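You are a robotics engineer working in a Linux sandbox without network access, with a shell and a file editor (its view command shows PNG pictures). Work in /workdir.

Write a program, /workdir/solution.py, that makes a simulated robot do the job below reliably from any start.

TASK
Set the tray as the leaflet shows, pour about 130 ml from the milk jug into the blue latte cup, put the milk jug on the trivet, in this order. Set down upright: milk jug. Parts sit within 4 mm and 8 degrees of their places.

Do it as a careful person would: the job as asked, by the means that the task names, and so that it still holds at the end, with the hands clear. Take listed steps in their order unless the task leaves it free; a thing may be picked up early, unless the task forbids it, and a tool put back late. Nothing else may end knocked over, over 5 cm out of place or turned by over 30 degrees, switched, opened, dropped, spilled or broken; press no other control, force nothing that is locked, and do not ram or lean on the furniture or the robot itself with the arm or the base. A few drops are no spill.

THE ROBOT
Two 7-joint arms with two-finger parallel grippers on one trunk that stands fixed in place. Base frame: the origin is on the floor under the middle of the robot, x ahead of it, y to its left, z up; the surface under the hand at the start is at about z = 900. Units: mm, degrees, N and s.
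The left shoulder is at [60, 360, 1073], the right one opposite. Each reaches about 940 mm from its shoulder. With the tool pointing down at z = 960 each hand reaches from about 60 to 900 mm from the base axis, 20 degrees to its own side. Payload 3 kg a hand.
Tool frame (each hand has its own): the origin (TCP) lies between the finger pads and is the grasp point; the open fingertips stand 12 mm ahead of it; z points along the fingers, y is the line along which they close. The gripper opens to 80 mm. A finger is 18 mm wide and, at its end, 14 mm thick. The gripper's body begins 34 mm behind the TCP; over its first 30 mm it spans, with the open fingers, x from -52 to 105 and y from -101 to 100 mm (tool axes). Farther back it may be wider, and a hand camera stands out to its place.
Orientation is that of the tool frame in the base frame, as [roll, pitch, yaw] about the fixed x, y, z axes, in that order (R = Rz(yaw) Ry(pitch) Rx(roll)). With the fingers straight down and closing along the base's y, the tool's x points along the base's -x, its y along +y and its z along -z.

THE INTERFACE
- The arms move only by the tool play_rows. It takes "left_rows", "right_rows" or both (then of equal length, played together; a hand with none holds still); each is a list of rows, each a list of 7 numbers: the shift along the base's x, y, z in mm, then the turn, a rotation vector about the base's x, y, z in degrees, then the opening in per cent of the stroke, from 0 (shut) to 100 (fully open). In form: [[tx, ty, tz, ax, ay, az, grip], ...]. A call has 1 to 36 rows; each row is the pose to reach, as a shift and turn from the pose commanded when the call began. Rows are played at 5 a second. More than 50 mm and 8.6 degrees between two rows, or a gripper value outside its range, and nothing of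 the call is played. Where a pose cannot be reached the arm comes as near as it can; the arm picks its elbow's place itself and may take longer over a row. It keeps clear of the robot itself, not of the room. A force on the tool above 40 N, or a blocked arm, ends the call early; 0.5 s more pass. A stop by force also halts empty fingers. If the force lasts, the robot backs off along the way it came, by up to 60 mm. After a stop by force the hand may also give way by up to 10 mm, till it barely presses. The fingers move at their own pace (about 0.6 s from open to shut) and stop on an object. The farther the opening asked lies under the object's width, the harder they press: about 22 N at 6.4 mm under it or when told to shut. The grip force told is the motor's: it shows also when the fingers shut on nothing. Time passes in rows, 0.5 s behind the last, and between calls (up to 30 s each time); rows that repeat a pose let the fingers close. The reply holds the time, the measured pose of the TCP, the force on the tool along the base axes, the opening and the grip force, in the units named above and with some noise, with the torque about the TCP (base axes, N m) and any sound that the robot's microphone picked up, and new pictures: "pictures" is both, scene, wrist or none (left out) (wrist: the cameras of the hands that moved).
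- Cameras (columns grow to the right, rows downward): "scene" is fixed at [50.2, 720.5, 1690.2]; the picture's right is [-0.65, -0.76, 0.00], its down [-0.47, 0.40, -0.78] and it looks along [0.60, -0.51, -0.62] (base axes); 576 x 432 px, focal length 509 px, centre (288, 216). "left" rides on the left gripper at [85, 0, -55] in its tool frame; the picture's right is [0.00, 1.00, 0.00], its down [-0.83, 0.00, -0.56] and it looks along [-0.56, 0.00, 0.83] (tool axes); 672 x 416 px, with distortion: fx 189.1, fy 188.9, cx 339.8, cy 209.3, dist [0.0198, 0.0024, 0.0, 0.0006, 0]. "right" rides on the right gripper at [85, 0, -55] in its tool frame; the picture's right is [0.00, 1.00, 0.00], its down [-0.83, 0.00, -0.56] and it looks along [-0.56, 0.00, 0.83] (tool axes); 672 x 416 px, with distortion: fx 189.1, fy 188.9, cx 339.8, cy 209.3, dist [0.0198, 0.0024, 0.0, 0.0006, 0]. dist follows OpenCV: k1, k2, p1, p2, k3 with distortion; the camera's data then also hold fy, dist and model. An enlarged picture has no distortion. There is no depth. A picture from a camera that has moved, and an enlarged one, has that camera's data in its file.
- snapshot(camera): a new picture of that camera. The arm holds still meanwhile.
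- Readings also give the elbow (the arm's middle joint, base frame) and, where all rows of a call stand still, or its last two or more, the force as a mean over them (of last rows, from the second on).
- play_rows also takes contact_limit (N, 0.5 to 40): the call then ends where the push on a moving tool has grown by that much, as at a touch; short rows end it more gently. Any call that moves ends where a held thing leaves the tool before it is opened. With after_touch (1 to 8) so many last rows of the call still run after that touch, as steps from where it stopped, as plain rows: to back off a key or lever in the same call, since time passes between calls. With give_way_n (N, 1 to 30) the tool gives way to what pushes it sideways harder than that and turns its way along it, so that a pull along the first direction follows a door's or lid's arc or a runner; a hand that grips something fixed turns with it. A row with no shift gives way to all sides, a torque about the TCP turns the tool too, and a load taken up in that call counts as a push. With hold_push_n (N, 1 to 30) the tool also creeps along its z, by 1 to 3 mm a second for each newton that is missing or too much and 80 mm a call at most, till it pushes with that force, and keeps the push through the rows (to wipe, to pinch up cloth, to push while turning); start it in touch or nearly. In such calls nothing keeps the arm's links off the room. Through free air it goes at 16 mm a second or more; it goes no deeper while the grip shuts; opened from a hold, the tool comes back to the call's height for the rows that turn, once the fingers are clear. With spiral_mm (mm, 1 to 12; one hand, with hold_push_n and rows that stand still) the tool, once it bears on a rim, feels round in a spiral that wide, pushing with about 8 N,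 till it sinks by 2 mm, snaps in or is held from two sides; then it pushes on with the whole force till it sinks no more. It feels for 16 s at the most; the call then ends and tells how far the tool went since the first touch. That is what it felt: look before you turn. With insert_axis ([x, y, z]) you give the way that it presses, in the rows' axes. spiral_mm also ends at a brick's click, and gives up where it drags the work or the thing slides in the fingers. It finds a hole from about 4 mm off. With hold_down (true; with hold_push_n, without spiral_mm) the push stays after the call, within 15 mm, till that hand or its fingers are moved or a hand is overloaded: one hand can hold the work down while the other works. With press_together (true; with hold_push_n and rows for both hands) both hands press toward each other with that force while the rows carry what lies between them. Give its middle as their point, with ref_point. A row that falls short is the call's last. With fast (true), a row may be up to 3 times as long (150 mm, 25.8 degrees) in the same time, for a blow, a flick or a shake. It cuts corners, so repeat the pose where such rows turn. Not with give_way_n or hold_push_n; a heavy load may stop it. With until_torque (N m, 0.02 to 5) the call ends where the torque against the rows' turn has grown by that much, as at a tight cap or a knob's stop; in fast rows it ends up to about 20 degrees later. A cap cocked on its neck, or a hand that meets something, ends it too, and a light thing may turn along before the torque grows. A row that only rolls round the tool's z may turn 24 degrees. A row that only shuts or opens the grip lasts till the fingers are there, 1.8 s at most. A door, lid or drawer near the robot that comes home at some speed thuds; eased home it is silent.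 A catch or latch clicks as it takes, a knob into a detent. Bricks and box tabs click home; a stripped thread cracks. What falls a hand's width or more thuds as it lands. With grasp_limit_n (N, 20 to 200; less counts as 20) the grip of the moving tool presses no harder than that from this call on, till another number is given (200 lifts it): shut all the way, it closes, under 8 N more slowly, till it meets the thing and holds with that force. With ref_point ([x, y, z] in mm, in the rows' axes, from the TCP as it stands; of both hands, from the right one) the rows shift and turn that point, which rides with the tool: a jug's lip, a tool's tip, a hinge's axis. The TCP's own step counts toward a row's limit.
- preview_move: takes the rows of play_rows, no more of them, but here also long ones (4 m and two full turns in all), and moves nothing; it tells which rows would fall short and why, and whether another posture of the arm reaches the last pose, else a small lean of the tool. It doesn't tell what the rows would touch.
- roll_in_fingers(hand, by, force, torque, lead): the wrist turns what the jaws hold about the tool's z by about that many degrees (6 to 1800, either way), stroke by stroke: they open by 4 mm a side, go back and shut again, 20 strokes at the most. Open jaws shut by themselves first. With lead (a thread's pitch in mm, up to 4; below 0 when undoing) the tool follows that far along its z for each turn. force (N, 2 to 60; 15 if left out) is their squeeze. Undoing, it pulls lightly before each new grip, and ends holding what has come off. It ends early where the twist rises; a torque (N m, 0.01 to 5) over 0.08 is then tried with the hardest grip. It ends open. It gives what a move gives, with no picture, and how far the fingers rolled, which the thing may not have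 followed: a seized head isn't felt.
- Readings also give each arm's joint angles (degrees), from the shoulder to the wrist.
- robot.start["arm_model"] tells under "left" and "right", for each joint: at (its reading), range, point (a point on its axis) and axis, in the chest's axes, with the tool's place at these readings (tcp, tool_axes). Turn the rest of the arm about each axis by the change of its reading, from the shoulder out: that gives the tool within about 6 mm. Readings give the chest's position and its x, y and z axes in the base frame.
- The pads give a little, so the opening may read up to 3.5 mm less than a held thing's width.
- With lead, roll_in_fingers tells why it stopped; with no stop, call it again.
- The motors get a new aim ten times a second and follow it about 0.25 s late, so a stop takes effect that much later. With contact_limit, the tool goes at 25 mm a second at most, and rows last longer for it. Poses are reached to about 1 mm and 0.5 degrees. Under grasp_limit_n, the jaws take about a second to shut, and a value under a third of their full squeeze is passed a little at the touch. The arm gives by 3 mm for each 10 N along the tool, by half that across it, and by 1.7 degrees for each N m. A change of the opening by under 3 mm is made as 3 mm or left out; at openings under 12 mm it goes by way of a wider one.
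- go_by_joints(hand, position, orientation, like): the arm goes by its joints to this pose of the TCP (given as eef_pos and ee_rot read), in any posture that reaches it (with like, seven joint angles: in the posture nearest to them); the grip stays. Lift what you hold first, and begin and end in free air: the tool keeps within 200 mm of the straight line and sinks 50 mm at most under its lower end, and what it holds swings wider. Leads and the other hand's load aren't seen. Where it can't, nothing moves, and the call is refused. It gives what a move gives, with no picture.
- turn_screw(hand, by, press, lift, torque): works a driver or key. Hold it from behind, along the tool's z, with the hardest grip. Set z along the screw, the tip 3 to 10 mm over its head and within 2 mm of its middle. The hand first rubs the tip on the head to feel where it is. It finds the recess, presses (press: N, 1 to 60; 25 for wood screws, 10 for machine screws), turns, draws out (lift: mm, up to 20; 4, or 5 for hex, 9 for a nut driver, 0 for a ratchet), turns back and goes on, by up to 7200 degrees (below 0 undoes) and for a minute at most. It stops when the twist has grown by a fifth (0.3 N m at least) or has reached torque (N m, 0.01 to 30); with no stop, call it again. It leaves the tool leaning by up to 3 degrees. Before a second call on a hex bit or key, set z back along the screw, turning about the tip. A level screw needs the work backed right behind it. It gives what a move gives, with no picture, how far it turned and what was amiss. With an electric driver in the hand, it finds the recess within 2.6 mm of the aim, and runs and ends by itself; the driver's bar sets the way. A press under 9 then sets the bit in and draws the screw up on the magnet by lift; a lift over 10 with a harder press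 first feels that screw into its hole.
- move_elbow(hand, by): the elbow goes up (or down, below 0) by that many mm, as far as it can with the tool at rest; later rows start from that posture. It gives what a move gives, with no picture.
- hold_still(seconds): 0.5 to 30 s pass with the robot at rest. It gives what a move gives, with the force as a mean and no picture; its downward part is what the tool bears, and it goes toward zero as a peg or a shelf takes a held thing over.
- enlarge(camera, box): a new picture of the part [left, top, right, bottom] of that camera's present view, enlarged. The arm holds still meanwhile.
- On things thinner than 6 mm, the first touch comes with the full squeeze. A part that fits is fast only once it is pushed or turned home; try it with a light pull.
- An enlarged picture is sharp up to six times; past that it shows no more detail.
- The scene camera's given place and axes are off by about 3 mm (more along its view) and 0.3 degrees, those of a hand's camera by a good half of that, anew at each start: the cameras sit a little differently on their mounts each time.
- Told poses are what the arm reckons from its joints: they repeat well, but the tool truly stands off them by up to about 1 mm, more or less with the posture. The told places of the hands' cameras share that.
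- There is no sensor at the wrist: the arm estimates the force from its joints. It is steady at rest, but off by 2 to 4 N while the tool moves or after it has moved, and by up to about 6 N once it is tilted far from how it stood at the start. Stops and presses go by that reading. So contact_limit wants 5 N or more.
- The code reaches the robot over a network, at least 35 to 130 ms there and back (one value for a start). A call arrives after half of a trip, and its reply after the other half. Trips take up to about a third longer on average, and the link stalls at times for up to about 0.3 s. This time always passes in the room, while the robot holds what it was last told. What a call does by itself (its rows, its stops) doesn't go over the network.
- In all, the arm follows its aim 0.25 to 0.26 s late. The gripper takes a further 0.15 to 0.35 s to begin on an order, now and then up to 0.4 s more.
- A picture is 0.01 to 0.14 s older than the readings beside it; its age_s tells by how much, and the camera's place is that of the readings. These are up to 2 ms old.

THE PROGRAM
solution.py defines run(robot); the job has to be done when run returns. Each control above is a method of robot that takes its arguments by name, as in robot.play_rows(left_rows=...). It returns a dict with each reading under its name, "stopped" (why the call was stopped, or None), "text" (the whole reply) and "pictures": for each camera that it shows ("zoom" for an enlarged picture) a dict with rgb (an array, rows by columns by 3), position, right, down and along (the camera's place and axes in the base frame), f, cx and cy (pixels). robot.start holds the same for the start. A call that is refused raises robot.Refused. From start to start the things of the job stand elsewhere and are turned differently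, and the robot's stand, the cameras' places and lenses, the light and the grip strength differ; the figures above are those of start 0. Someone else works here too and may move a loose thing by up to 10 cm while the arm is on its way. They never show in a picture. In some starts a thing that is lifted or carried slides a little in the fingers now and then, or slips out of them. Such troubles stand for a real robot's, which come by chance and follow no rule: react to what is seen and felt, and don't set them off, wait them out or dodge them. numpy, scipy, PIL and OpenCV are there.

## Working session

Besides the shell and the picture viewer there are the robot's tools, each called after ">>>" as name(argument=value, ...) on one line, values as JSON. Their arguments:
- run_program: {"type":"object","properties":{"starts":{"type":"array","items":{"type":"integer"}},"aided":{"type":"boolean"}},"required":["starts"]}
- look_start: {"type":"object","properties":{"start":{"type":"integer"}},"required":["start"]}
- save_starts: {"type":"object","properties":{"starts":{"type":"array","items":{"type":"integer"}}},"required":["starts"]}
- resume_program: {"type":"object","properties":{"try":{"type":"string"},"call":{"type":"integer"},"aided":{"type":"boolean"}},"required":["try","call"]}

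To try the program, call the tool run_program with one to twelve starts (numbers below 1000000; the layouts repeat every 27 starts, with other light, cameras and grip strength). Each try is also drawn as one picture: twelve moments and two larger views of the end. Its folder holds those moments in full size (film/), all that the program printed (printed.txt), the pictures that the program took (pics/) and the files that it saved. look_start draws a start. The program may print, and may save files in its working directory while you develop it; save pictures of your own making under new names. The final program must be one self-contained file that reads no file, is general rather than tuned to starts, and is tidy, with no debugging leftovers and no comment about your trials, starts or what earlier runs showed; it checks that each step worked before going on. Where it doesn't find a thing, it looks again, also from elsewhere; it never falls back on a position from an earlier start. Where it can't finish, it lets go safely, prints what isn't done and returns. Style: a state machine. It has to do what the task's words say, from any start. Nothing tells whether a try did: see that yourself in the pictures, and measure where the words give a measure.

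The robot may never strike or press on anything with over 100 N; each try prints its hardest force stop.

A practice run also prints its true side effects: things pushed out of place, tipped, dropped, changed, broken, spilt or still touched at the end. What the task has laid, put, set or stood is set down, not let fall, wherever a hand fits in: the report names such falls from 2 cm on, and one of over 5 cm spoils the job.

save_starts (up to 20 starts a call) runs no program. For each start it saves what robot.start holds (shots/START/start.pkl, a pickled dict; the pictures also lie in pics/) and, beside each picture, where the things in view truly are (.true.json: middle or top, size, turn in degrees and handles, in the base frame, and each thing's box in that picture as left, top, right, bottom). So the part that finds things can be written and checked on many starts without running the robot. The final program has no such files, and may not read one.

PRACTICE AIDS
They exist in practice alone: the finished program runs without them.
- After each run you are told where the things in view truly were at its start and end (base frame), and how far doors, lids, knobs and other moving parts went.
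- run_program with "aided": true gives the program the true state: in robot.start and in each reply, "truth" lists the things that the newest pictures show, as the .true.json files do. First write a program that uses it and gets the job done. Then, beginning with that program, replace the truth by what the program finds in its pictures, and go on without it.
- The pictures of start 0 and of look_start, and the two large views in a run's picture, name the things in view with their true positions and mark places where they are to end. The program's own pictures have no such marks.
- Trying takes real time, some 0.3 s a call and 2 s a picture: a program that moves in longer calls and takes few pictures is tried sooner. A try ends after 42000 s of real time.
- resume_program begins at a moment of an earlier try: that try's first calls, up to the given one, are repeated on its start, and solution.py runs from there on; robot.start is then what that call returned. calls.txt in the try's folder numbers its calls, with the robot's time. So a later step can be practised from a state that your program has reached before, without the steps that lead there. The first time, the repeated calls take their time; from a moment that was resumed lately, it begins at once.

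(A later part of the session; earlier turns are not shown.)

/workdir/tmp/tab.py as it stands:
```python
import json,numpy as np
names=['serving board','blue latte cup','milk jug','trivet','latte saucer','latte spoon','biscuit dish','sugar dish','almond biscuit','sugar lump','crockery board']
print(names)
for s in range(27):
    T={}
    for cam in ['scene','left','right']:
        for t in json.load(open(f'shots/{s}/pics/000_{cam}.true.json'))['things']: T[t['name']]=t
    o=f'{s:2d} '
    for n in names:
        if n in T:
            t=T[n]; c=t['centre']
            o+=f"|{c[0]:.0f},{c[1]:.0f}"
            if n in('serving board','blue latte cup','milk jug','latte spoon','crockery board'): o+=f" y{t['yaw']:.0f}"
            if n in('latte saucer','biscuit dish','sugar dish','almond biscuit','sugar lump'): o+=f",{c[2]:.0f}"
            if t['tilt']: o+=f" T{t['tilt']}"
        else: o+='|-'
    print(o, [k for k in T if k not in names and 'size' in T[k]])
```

```bash
cd /workdir && cat dev/x2.py dev/x3.py dev/base.py dev/logs.py dev/fake.py
```

```text
def jug_grasp(side): return shift(73,0,87)@hand_axes(-90*side,88,180)@shift(z=-9)
LIP=vec(-57.5,0,108)
def pour_pose(cup,heading,tilt,inside=25,gap=12):
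    "jug pose; heading = pouring direction"
    J=rz(heading+180)@ry(-tilt)@frame(-LIP)
    base=at(cup,z=65)-(50-inside)*at(rz(heading),1)
    skin=np.concatenate([q.skin(8) for q in [disc(44,(0,40)),disc(42,(40,110)),box((-58,-41),(-3,3),(106,110)),box((-50,-41),(-6,6),(90,106))]])
    for h in np.arange(10,140,1.):
        P=frame(base+h*UP)@J
        if clearance([disc(50,(25,65)).placed(cup),disc(70,(0,15)).placed(cup)],apply(P,skin))>gap: return P
def look_from(x,arm,P,eye,rolls=np.arange(0,360,30.)):
    z=unit(vec(P)-eye); a=unit(np.cross(z,(0.3,0.1,1))); C=frame(eye,np.array([a,np.cross(z,a),z]).T)
    r,p=grid(rolls,(0,-15,-30,8)); G=C@rz(r)@rx(-p)@inverse(CAM)
    gap=clearance(x.solids(arm)+[box((-220,70),(-200,75),(0,280)).placed(frame(place_of(x.P[CUP])))],apply(G,hand_skin(80))); G=G[gap>10]; c,q=arm.rate(G)
    for i in np.argsort(c)[:6]:
        try: x.go(arm,G[i]); print('look',c[i],st(arm)); return
        except Trouble as e: print(str(e)[:200])
def turn_jug(x):
    link=x.link
    l,r=grid((-20,0,20,40),(0,180)); G=shift(64,0,101)@hand_axes(180,l,r)@shift(z=-PAD_MIDDLE)
    tgt=frame(place_of(x.P[JUG]))@rz(vec([-178.]))
    arm,g,tgt=x.choose(JUG,G,40,tgt,np.abs(l)/200,raise_=0)
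    pick=x.P[JUG]@g; arm.asked_opening=40; x.go(arm,pick@shift(z=-35)); snap(arm,'jug before'); arm.follow(pick,0.4,touch=8); arm.set_opening(0,4); print(' shut',st(arm))
    arm.follow(glide(x.P[JUG],tgt,12)@g,0.5); print(st(arm)); arm.set_opening(40,3); arm.follow(arm.pose@shift(z=-50),0.6); snap(arm,'jug turned'); print(tr(link,JUG),place_of(tgt)); x.refresh(JUG)
    if arm.side=='left': x.park(arm)
def take_jug(x):
    link=x.link; arm=x.arms['right']; g=jug_grasp(1); pick=x.P[JUG]@g; arm.asked_opening=16
    x.go(arm,pick@shift(z=-45)); snap(arm,'jug pre'); print(st(arm)); arm.settle_at(pick@shift(z=-28)); t=arm.follow(pick,0.4,touch=7); arm.set_opening(0,4); print(' shut',t,st(arm)); snap(arm,'jug shut')
    arm.held,arm.in_hand=JUG,inverse(arm.pose)@x.P[JUG]
    arm.follow(shift(z=20)@arm.pose,0.15); snap(arm,'jug up'); print(tr(link,JUG),st(arm))
def main(link):
    for h in('left','right','scene'): link.call('snapshot',camera=h)
    print(list(link.T)); x=X(link); L,R=x.arms['left'],x.arms['right']
    cup=x.P[CUP]
    turn_jug(x); take_jug(x)
    look_from(x,L,at(cup,z=40),at(cup,z=40)+vec(20,125,260)); zoom(L,at(cup,z=45),65,'cup empty')
    hd=10; ih=inverse(R.in_hand)
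    x.go(R,shift(z=10)@pour_pose(cup,hd,0)@ih,0.4); print(tr(link,JUG),st(R)); snap(R,'at cup'); snap(L,'at cup')
    R.follow(np.array([pour_pose(cup,hd,t)@ih for t in range(0,31,5)]),0.4)
    print('calls',link.n)
    for t in range(30,62,3):
        P=pour_pose(cup,hd,t); R.follow(P@ih,0.3); link.call('hold_still',seconds=1.0); zoom(L,at(cup,z=55),80,f'pour {t}'); snap(R,f'pour {t}'); print(t,'lip',at(P,*LIP),tr(link,JUG),st(R))
    link.call('hold_still',seconds=4); zoom(L,at(cup,z=55),80,f'wait')
    R.follow(np.array([pour_pose(cup,hd,t)@ih for t in range(55,-1,-5)]),0.5); snap(R,'after'); zoom(L,at(cup,z=45),65,'cup full')
def ball(P,r): return vec(P)+np.concatenate([np.eye(3),-np.eye(3)])*r
def around(P,n,m): return np.concatenate([apply(P,Solid(q.pose,q.half+m,q.is_round).skin(40)) for q in SHAPES[n]])
def area(c,dx,dy,z=915): return np.stack(grid((c[0]-dx,c[0]+dx),(c[1]-dy,c[1]+dy),(z,)),-1)
def station(x,cam,eye,pts):
    arm=cam.arm
    for T in cam.stands(vec(eye),pts,x.solids(arm))[:5]:
        try: x.go(arm,T); print(arm.side,'eye',vec(eye),place_of(arm.pose@cam.mount),'tilt %.0f'%tilt_of(arm.pose@EMPTY),arm.joints.round()); return
        except Trouble as e: print(str(e)[:100])
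    print('NO STATION',arm.side,eye)
def main(link):
    x=X(link); C={h:Camera(x.arms[h],link.robot.start['pictures'][h]) for h in('left','right')}; L,R=C['left'],C['right']
    def shot(c,pts,tag): link.tag=tag; return c.view(pts)
    def fingers(c): shot(c,apply(c.arm.pose,np.stack(grid((-12,12),(-68,68),(-12,18)),-1)),'fingers')
    x.go(L.arm,shift(400,300,1290)@EMPTY); x.go(R.arm,shift(400,-120,1290)@EMPTY)
    for c in(L,R): shot(c,area((560,170),260,330),'wide'); fingers(c)
    t=place_of(x.P[TRAY]); pts=area(t+vec(70,0,0),170,170)
    station(x,L,t+vec(-40,150,440),pts); station(x,R,t+vec(-40,-230,440),pts)
    for c in(L,R):
        shot(c,around(x.P[TRAY],TRAY,15),TRAY); shot(c,area(t+vec(190,-10,0),110,200,950),'back'); fingers(c)
        for n in(CUP,JUG): shot(c,around(x.P[n],n,12),n)
    b=t+vec(40,-370,0); pts=area(b,170,210)
    station(x,R,b+vec(-110,-200,400),pts); station(x,L,b+vec(-110,200,400),pts)
    for c in(L,R):
        for dy in(-110,110): shot(c,area(b+vec(0,dy,0),190,135),'tile')
        shot(c,area(t+vec(290,-270,0),130,150),'tile3')
        for n in(SAUCER,BISCUIT_DISH,SUGAR_DISH,BISCUIT,SUGAR,SPOON,TRIVET): shot(c,around(x.P[n],n,12),n)
        fingers(c)
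    link.tag='truth'
    print([(n,link.T[n]['centre']) for n in(BOARD,'power button','service leaflet') if n in link.T])
# offline access to src/*.py and the logs
import glob,sys,pickle,json
sys.path.insert(0,'/workdir/dev')
for f in sorted(glob.glob('/workdir/src/*.py')): exec(compile(open(f).read(),f,'exec'))
from logs import load,sheet
np.set_printoptions(precision=2,suppress=True,linewidth=200)
SIZE_Z={TRAY:16,BOARD:19,TRIVET:8,SAUCER:21,BISCUIT_DISH:22,SUGAR_DISH:19,BISCUIT:19,SUGAR:16,SPOON:8,CUP:65,JUG:110}
OFFX={CUP:17.5,JUG:9}
def true_pose(t,lean_dir=None):
    n=t['name']; T=frame(t['centre'])
    tilt=t['tilt'] if n!=SUGAR else abs(wrapped(t['tilt'],90))
    if tilt>1 and lean_dir is not None: T=T@turn(np.cross(UP,lean_dir)*tilt)
    return T@rz(t['yaw'])@shift(-OFFX.get(n,0),0,-SIZE_Z[n]/2)
def things(e):
    tr=e.get('truth') or []
    return {t['name']:t for t in (tr['things'] if isinstance(tr,dict) else tr)}
def tool_of(e):
    s,h=e['state'],e['hand']
    return frame(s[h+'_eef_pos'],Rotation.from_euler('xyz',s[h+'_ee_rot'],degrees=True).as_matrix())
def view_of(e,offset=np.zeros(3),white=vec(190,168,130)):
    v=View(e['pic'],tool_of(e),e['state'][e['hand']+'_opening'],offset,white); v.raw=e['pic']['rgb']; return v
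def overlay(v,look,pose,size=360,solids=(),margin=1.25):
    p,a,w=look.seen_from(pose[None],v.eye); ok=(w[0]>0.05)&v.shows(p[0],solids); u=v.project(p[0]); lo,hi=u.min(0),u.max(0); c=(lo+hi)/2; k=size/max((hi-lo).max()*margin,20)
    M=np.array([[k,0,size/2-k*c[0]],[0,k,size/2-k*c[1]]]); im=cv2.warpAffine((255*(v.raw/255)**0.65).astype(np.uint8),M,(size,size),flags=cv2.INTER_CUBIC)
    for q in u[ok]: cv2.circle(im,tuple(((M[:,:2]@q+M[:,2])*16).astype(int)),20,(255,0,0),-1,cv2.LINE_AA,4)
    return im
def truth_of(L):
    T={}
    for e in L: T.update(things(e))
    P={}
    if BOARD in T: P[BOARD]=true_pose(T[BOARD]); P[BOARD][2,3]=900
    for n in SHAPES:
        if n in T and n!=BOARD:
            d=None
            if BOARD in P:
                l=apply(inverse(P[BOARD]),vec(T[n]['centre'])[None])[0]; k=int(abs(l[1])-120>abs(l[0])-155); d=P[BOARD][:3,k]*np.sign(l[k])
            P[n]=true_pose(T[n],d)
    return T,P
RUNS=[f'013_start{i}' for i in (0,1,3,5,6,7,8,9,10,11)]
def calibration(L):
    out={}
    for h in('left','right'):
        e=[e for e in L if e['hand']==h and e['tag']=='fingers'][0]; v=view_of(e); v.blinds=[]
        Q,s=fit(OPEN_FINGERS,v.tool@shift(*grid(*[(-3,0,3)]*3)),[v],1.5,vec(4,4,4,.01,.01,.01),drift=0)
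        w=view_of([e for e in L if e['hand']==h and e['tag']=='wide'][0],white=np.ones(3)); x,y=grid(np.arange(480,860,8),np.arange(-400,420,8)); p=np.stack([x,y,0*x+900],-1); p=p[w.shows(p)]
        c=w.colours(w.project(p)); white=np.median(c[c.sum(1)>np.percentile(c.sum(1),55)],0)
        out[h]=(-place_of(inverse(v.tool)@Q[np.argmax(s)]),white)
    return out
import os
def dataset(r):
    f=f'/workdir/tmp/cal_{r}.pkl'; L=load(r)
    if not os.path.exists(f): pickle.dump(calibration(L),open(f,'wb'))
    C=pickle.load(open(f,'rb')); T,P=truth_of(L)
    return L,T,P,(lambda *tags,hand=None:[view_of(e,*C[e['hand']]) for e in L if e['tag'] in tags and hand in(None,e['hand'])])
import pickle,cv2,numpy as np,sys
def load(run):
    L=pickle.load(open(f'/workdir/runs/{run}/log.pkl','rb'))
    for e in L:
        p=e['pic']
        if p and p.get('rgb') is None: p['rgb']=cv2.imdecode(p['png'],1)
    return L
def sheet(imgs,cols,w=448,out='/workdir/tmp/a.png',labels=None):
    ims=[]
    for i,im in enumerate(imgs):
        im=np.clip(im,0,255).astype(np.uint8)
        if im.ndim==2: im=np.dstack([im]*3)
        im=cv2.resize(im,(w,round(w*imgs[0].shape[0]/imgs[0].shape[1])),interpolation=cv2.INTER_AREA if im.shape[1]>w else cv2.INTER_LINEAR).copy()
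        if labels: cv2.putText(im,str(labels[i]),(3,13),0,0.45,(255,255,0),1)
        ims.append(im)
    while len(ims)%cols: ims.append(0*ims[0])
    cv2.imwrite(out,np.vstack([np.hstack(ims[i:i+cols]) for i in range(0,len(ims),cols)])[...,::-1])
if __name__=='__main__':
    L=load(sys.argv[1]); idx=[int(a) for a in sys.argv[3:]]
    if not idx: print([(i,e['hand'][0],e['tag']) for i,e in enumerate(L)])
    else: sheet([L[i]['pic']['rgb'] for i in idx],int(sys.argv[2]),w=min(672,1800//int(sys.argv[2])),labels=[f"{i} {L[i]['hand']} {L[i]['tag']}" for i in idx])
# kinematic stand-in for the robot, to test planning offline
import pickle,json,glob,sys,time,importlib.util,numpy as np
def load():
    sp=importlib.util.spec_from_file_location('sol','/workdir/solution.py'); m=importlib.util.module_from_spec(sp); sp.loader.exec_module(m); return m
class Fake:
    class Refused(Exception): pass
    def __init__(s,S,n):
        s.S=S; s.start=pickle.load(open(f'/workdir/shots/{n}/start.pkl','rb')); s.T={}
        for f in glob.glob(f'/workdir/shots/{n}/pics/*.true.json'):
            for t in json.load(open(f))['things']: s.T[t['name']]=t
        s.start['truth']=list(s.T.values()); s.r={k:v for k,v in s.start.items() if k not in('truth','pictures')}; s.r['stopped']=None
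        s.K={h:S.Kinematics(s.start,h) for h in('left','right')}; s.worst=0
    def set(s,h,q):
        P=s.K[h].forward(q[None])[0][0]; s.r[h+'_joint angles']=list(q); s.r[h+'_eef_pos']=list(P[:3,3].round(1)); s.r[h+'_ee_rot']=list(s.S.Rotation.from_matrix(P[:3,:3]).as_euler('xyz',degrees=True))
    def play_rows(s,**k):
        S=s.S
        for h in('left','right'):
            if h+'_rows' not in k: continue
            rows=np.array(k[h+'_rows']); q=np.array(s.r[h+'_joint angles']); P=s.K[h].forward(q[None])[0][0]
            d=np.diff(np.vstack([np.zeros(6),rows[:,:6]]),axis=0); assert len(rows)<=36 and S.length(d[:,:3]).max()<=50,(len(rows),S.length(d[:,:3]).max())
            path=S.frame(P[:3,3]+rows[:,:3],(S.turn(rows[:,3:6])@P)[:,:3,:3]); assert S.length(S.turn_between(np.concatenate([[P],path[:-1]]),path)).max()<=8.6
            H,st=s.K[h].track(q,path[None]); s.set(h,H[0,-1]); s.r[h+'_opening']=rows[-1,6]*.8; s.r['time_s']+=len(rows)*.2+.5; s.worst=max(s.worst,st[0])
        return dict(s.r)
    def snapshot(s,camera): return dict(s.r,pictures={camera:None})
    def enlarge(s,camera,box): return dict(s.r,pictures={'zoom':None})
    def hold_still(s,seconds): return dict(s.r)
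```

View /workdir/start0/pics/000_scene.png

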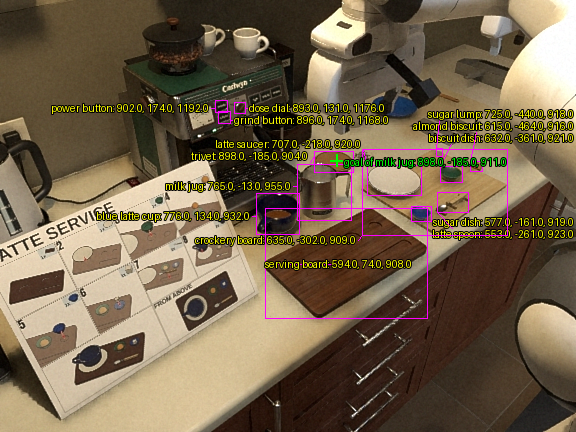

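```bash
cd /workdir && cat tmp/v8.py tmp/l1.py tmp/v5.py tmp/v7.py tmp/f2.py; python3 tmp/tab.py | head -60; ls runs | head -50
```

```text
exec(open('/workdir/dev/base.py').read())
M_=Look([edge([(-21,-175),(-21,86)],63,spacing=8),edge([(-52,-178),(20,-178)],63,[TOP],4),edge([(-52,88.5),(20,88.5)],63,[TOP],4),
  edge([(-38,-196),(20,-196)],58,[TOP],5,0.6),edge([(-38,106),(20,106)],58,[TOP],5,0.6),edge([(-57,-175),(-57,86)],8,[(-1,0,0)],10,0.7),
  *[edge([(-57,y,12),(-57,y,55)],faces=[(-1,0,0)],spacing=5) for y in(-178,88.5)]])
ims=[];lab=[]
for r in RUNS:
    L,T,P,views=dataset(r); t=place_of(P[TRAY]); pb=T.get('power button',{'centre':(t+vec(305,108,0))})['centre']
    vs=views('back'); st=frame(t+vec(305,108,0))@shift(*grid(range(-42,43,7),range(-40,41,10)))
    occ=[q.placed(P[n]) for n in(CUP,JUG) for q in SHAPES[n]]
    Q,s=fit(M_,st,vs,3,vec(20,20,1.5,.1,.1,1),occ); b=np.argmax(s); far=length(place_of(Q)-place_of(Q[b]))>6
    print(r,'power button' in T,place_of(Q[b])-(pb[0],pb[1],900),'%.1f'%yaw_of(Q[b]),'%.2f next %.2f'%(s[b],s[far].max()))
    if len(ims)<4:
        for v in vs: ims.append(overlay(v,M_,Q[b],450,occ,1.1))
sheet(ims,4,450)
exec(open('/workdir/dev/base.py').read())
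C=pickle.load(open('/workdir/tmp/cal_013_start0.pkl','rb'))
def ringscan(v,cup,zs,rs,rim=46,top=65,solids=()):
    z,r=grid(zs,rs); c=oval(1.0)[:-1:2]
    def pts(dr): return np.concatenate([(r[:,None,None]+dr)*c,np.broadcast_to(z[:,None,None],(len(z),len(c),1))],-1)
    p=pts(0); eye=apply(inverse(cup),v.eye[None])[0]
    q=p+(eye-p)*((top-p[...,2:])/(eye[2]-p[...,2:])); ok=(length(q[...,:2])<rim-2)&v.shows(apply(cup,p),solids)
    a,b=[v.colours(v.project(apply(cup,pts(d))),0.7).mean(-1) for d in(-0.5,0.5)]
    s=(np.clip(a-b,-0.15,0.15)*ok).sum(1)/np.maximum(ok.sum(1),20); k=np.argmax(s); return z[k],r[k],s[k],ok[k].mean()
if __name__=='__main__':
  L=load('012_start0'); ims=[];lab=[]
  for i in(8,25,27,29,31,33,35):
    e=L[i]; v=view_of(e,*C['left']); P=true_pose(things(e)[CUP])
    Q,s=best_fit(LOOKS[CUP],jitter(P,LOOKS[CUP],1.5),[v],2,vec(5,5,1,1,1,3),drift=0)
    z,r,sc,ok=ringscan(v,Q,np.arange(15,60,.25),np.arange(28,47,.2))
    print(i,e['tag'],e['state']['time_s'],'fit %.2f'%s,place_of(Q)-place_of(P),'z %.2f r %.2f s %.3f ok %.2f'%(z,r,sc,ok),'eye',(v.eye-place_of(Q)).round())
    ims.append(overlay(v,Look([edge(oval(r),z,[TOP],5),edge(oval(50),64,[TOP],8)]),Q,450,margin=1.3)); lab.append(e['tag'])
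  sheet(ims,4,450,labels=lab)
  for r in RUNS:
    L,T,P,views=dataset(r); vs=views(CUP); out=[]
    for v in vs:
        Q,s=best_fit(LOOKS[CUP],jitter(P[CUP],LOOKS[CUP],1.5),[v],2,vec(5,5,.3,.1,.1,3),drift=0)
        out.append(ringscan(v,Q,np.arange(15,45,.25),np.arange(28,47,.2))[:2])
    v=views(JUG)[0]; Q,s=best_fit(LOOKS[JUG],jitter(P[JUG],LOOKS[JUG],1.5),[v],2,vec(5,5,.3,.1,.1,3),drift=0)
    print(r,*np.array(out),'jug',np.array(ringscan(v,Q,np.arange(30,90,.5),np.arange(38,44,.25),39.5,109)))
exec(open('/workdir/dev/base.py').read())
import time
cv2.setNumThreads(1)
for n in sys.argv[1:] or LOOKS:
    look=LOOKS[n]; out=[]; t0=time.time()
    for r in RUNS:
        L,T,P,views=dataset(r); t=place_of(P[TRAY])
        if n==TRAY: vs,mid,half=views('wide'),vec(600,100,900),400
        elif n in(CUP,JUG): vs,mid,half=views('back'),t+vec(190,0,0),250
        elif n==TRIVET: vs,mid,half=views('tile','tile3'),t+vec(290,-270,0),300
        else: vs,mid,half=views('tile'),t+vec(40,-370,8 if n!=SPOON else 19),320
        F=search(look,vs,mid,half)
        if n==SUGAR: F=[(face_up(p),s) for p,s in F]
        good=[length(at(p,*look.middle)-at(P[n],*look.middle))<5 and (len(look.spins)<5 or abs(wrapped(yaw_of(p)-yaw_of(P[n])))<5) and abs(tilt_of(p)-tilt_of(P[n]))<10 for p,s in F]
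        a=max([s for (p,s),g in zip(F,good) if g]+[0]); b=max([s for (p,s),g in zip(F,good) if not g]+[0])
        out.append(f'{a:.2f}/{b:.2f}'+('!' if b>=a else ''))
    print(n,*out,'%.1fs'%(time.time()-t0),flush=True)
exec(open('/workdir/dev/base.py').read())
dataset('013_start0'); C=pickle.load(open('/workdir/tmp/cal_013_start0.pkl','rb'))
L=load('011_start0'); ims=[];lab=[]
NM={'saucer':SAUCER,'cup':CUP}
for i,e in enumerate(L):
    n,phase=e['tag'].rsplit(' ',1); n=NM.get(n,n)
    if 'dist' in e['pic'] or n not in things(e): continue
    v=view_of(e,*C[e['hand']]); t=things(e)[n]; P=true_pose(t,vec(0,-1,0)); look=LOOKS[n]
    held=phase in('held','hover','down')
    st=jitter(frame((2,-2,0))@P,look,vec(2,2,1 if held else 0.3),4,16)
    Q,s=best_fit(look,st,[v],3,vec(10,10,3 if held else 0.7,8,8,10),drift=0)
    if n==SUGAR: Q=face_up(Q)
    print(i,e['tag'],'%.2f'%s,'tint %.2f'%look.tinted(Q[None],[v])[0],at(Q,OFFX.get(n,0),0,SIZE_Z[n]/2)-vec(t['centre']),'tilt %.1f/%d'%(tilt_of(Q),t['tilt']),'yaw %.1f'%wrapped(yaw_of(Q)-t['yaw'],90) if len(look.spins)>1 else '')
    ims.append(overlay(v,look,Q,300,margin=1.6)); lab.append(f'{i} {phase} {s:.2f}')
sheet(ims,6,300,labels=lab)
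import sys,time; sys.path.insert(0,'dev')
from fake import *
S=load()
r=Fake(S,int(sys.argv[1])); link=S.DevLink(r); x=S.X(link)
for n in S.LEAFLET:
    x.P[n]=x.target(n); link.T[n]=dict(link.T[n],centre=list(S.at(x.P[n],S.OFFX.get(n,0),0,S.SIZE_Z[n]/2)),yaw=S.yaw_of(x.P[n]),tilt=0)
for a in x.arms.values(): x.park(a)
tj=S.turn_jug
def turn_jug(x):
    p=S.place_of(x.P[S.JUG]); tj(x); x.P[S.JUG]=S.frame(p)@S.rz(-178)
S.turn_jug=turn_jug
S.main(link)
['serving board', 'blue latte cup', 'milk jug', 'trivet', 'latte saucer', 'latte spoon', 'biscuit dish', 'sugar dish', 'almond biscuit', 'sugar lump', 'crockery board']
 0 |594,74 y-93|776,134 y110|765,-13 y-118|898,-185|707,-218,920|553,-261 y-90|632,-361,921|577,-161,919|615,-464,916 T38|725,-440,918|635,-302 y-90 []
 1 |551,275 y-90|726,334 y110|710,179 y-104|808,24|624,-42,920|502,-64 y-95|672,-238,921|459,-162,919|567,-254,920|531,-165,918|- []
 2 |445,214 y-92|626,284 y110|615,136 y-118|719,-27|534,-75,920|412,-100 y-93|599,-217,921|476,-200,919|462,-306,917 T47|347,-308,908 T90|- []
 3 |485,225 y-92|666,290 y104|666,127 y-113|747,-74|560,-66,920|440,-97 y-90|596,-301,918 T27|652,-205,915 T30|466,-304,915 T27|461,-206,918|- []
 4 |545,176 y-89|725,233 y106|715,86 y-118|856,-96|648,-140,920|493,-185 y-85|656,-269,921|569,-327,919|680,-346,920|514,-99,918|- []
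 5 |600,262 y-90|776,334 y110|765,186 y-118|908,8|696,-21,920|556,-58 y-90|740,-196,921|584,-263,915 T31|645,-186,920|522,8,918|639,-98 y-90 []
 6 |605,110 y-90|776,184 y110|765,36 y-118|893,-134|712,-182,920|558,-206 y-87|521,-103,921|525,-414,915 T28|624,-300,920|753,-368,918|- []
 7 |593,64 y-89|776,134 y110|765,-14 y-118|847,-198|668,-223,920|548,-255 y-90|512,-449,921|540,-151,919|500,-334,915 T30|622,-409,918|630,-295 y-90 []
 8 |605,210 y-90|776,284 y110|765,136 y-118|882,-23|706,-70,920|546,-118 y-86|706,-237,921|623,-209,919|630,-283,920|752,-312,912 T27|631,-152 y-86 []
 9 |539,60 y-87|726,134 y110|715,-14 y-118|836,-227|630,-227,920|508,-250 y-94|685,-439,921|588,-343,919|594,-421,920|673,-367,918|- []
10 |594,177 y-89|776,234 y110|765,86 y-118|855,-115|649,-128,920|528,-158 y-91|738,-270,918 T24|537,-361,916 T36|639,-251,920|545,-249,918|610,-199 y-91 []
11 |505,110 y-90|676,184 y110|665,36 y-118|794,-143|593,-165,920|473,-198 y-89|646,-293,921|427,-400,915 T27|589,-406,915 T25|514,-269,918|- []
12 |588,218 y-92|776,312 y108|765,136 y-118|846,-63|668,-73,920|548,-105 y-90|722,-225,921|546,-231,919|727,-296,920|511,-9,918|630,-145 y-90 []
13 |545,198 y-88|726,284 y110|715,136 y-118|845,-76|713,-155,917 T15|498,-105 y-90|689,-309,918 T25|576,-231,919|584,-294,920|544,-103,918|- []
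14 |594,280 y-88|776,334 y110|765,186 y-118|888,3|673,-11,920|553,-43 y-90|735,-132,921|628,-245,916 T38|754,-234,920|575,-175,918|635,-83 y-90 []
15 |555,60 y-90|726,134 y110|715,-13 y-118|856,-192|612,-214,920|491,-239 y-93|681,-457,917 T22|526,-356,919|474,-430,920|655,-324,918|570,-284 y-93 []
16 |655,260 y-90|825,343 y108|814,181 y-113|911,-15|710,-9,920|589,-36 y-92|795,-156,918 T25|578,-184,919|659,-182,920|725,-112,918|- []
17 |601,210 y-90|776,284 y110|765,136 y-118|888,-24|687,-75,920|568,-110 y-88|761,-269,921|659,-220,919|519,-78,915 T30|511,-158,908 T90|651,-148 y-88 ['service leaflet']
18 |539,232 y-88|726,284 y110|714,125 y-112|857,-71|633,-65,920|495,-109 y-91|647,-210,921|458,-225,919|655,-288,920|607,-323,908 T90|- []
19 |495,112 y-87|676,184 y110|665,36 y-118|759,-155|568,-173,920|448,-205 y-90|502,-398,921|450,-318,919|616,-362,920|603,-413,912 T29|- []
20 |600,172 y-91|776,234 y110|765,86 y-118|897,-123|681,-119,920|563,-156 y-88|609,-334,921|754,-236,919|695,-357,915 T29|563,-263,918|646,-193 y-88 []
21 |536,216 y-90|724,286 y103|715,137 y-118|833,-70|606,-72,920|490,-116 y-84|684,-224,921|510,-318,916 T44|629,-306,916 T38|491,-31,918|576,-148 y-84 []
22 |505,160 y-90|676,234 y110|665,86 y-118|765,-124|592,-92,920|443,-154 y-90|429,-259,921|572,-251,919|516,-315,920|539,-198,918|- []
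23 |605,210 y-90|776,284 y110|765,136 y-118|889,-49|681,-101,920|550,-159 y-79|720,-227,921|655,-242,919|716,-300,920|755,-272,918|638,-183 y-79 []
24 |497,107 y-90|672,183 y104|665,36 y-118|752,-122|608,-166,920|448,-205 y-90|493,-397,921|518,-301,919|645,-377,920|427,-312,918|- []
25 |555,210 y-90|726,284 y110|715,136 y-118|851,-70|635,-87,920|499,-109 y-92|704,-228,919 T31|515,-214,919|660,-304,920|507,-322,908 T90|- []
26 |591,231 y-91|776,284 y110|768,128 y-114|881,-46|675,-81,920|555,-112 y-90|618,-284,921|510,-265,916 T40|712,-305,920|496,-62,908 T90|637,-153 y-90 []
002_start1
004_start0
005_start0
006_start0
007_start0
008_start0
009_start0
010_start0
011_start0
012_start0
013_start0
013_start1
013_start10
013_start11
013_start2
013_start3
013_start4
013_start5
013_start6
013_start7
013_start8
013_start9
```

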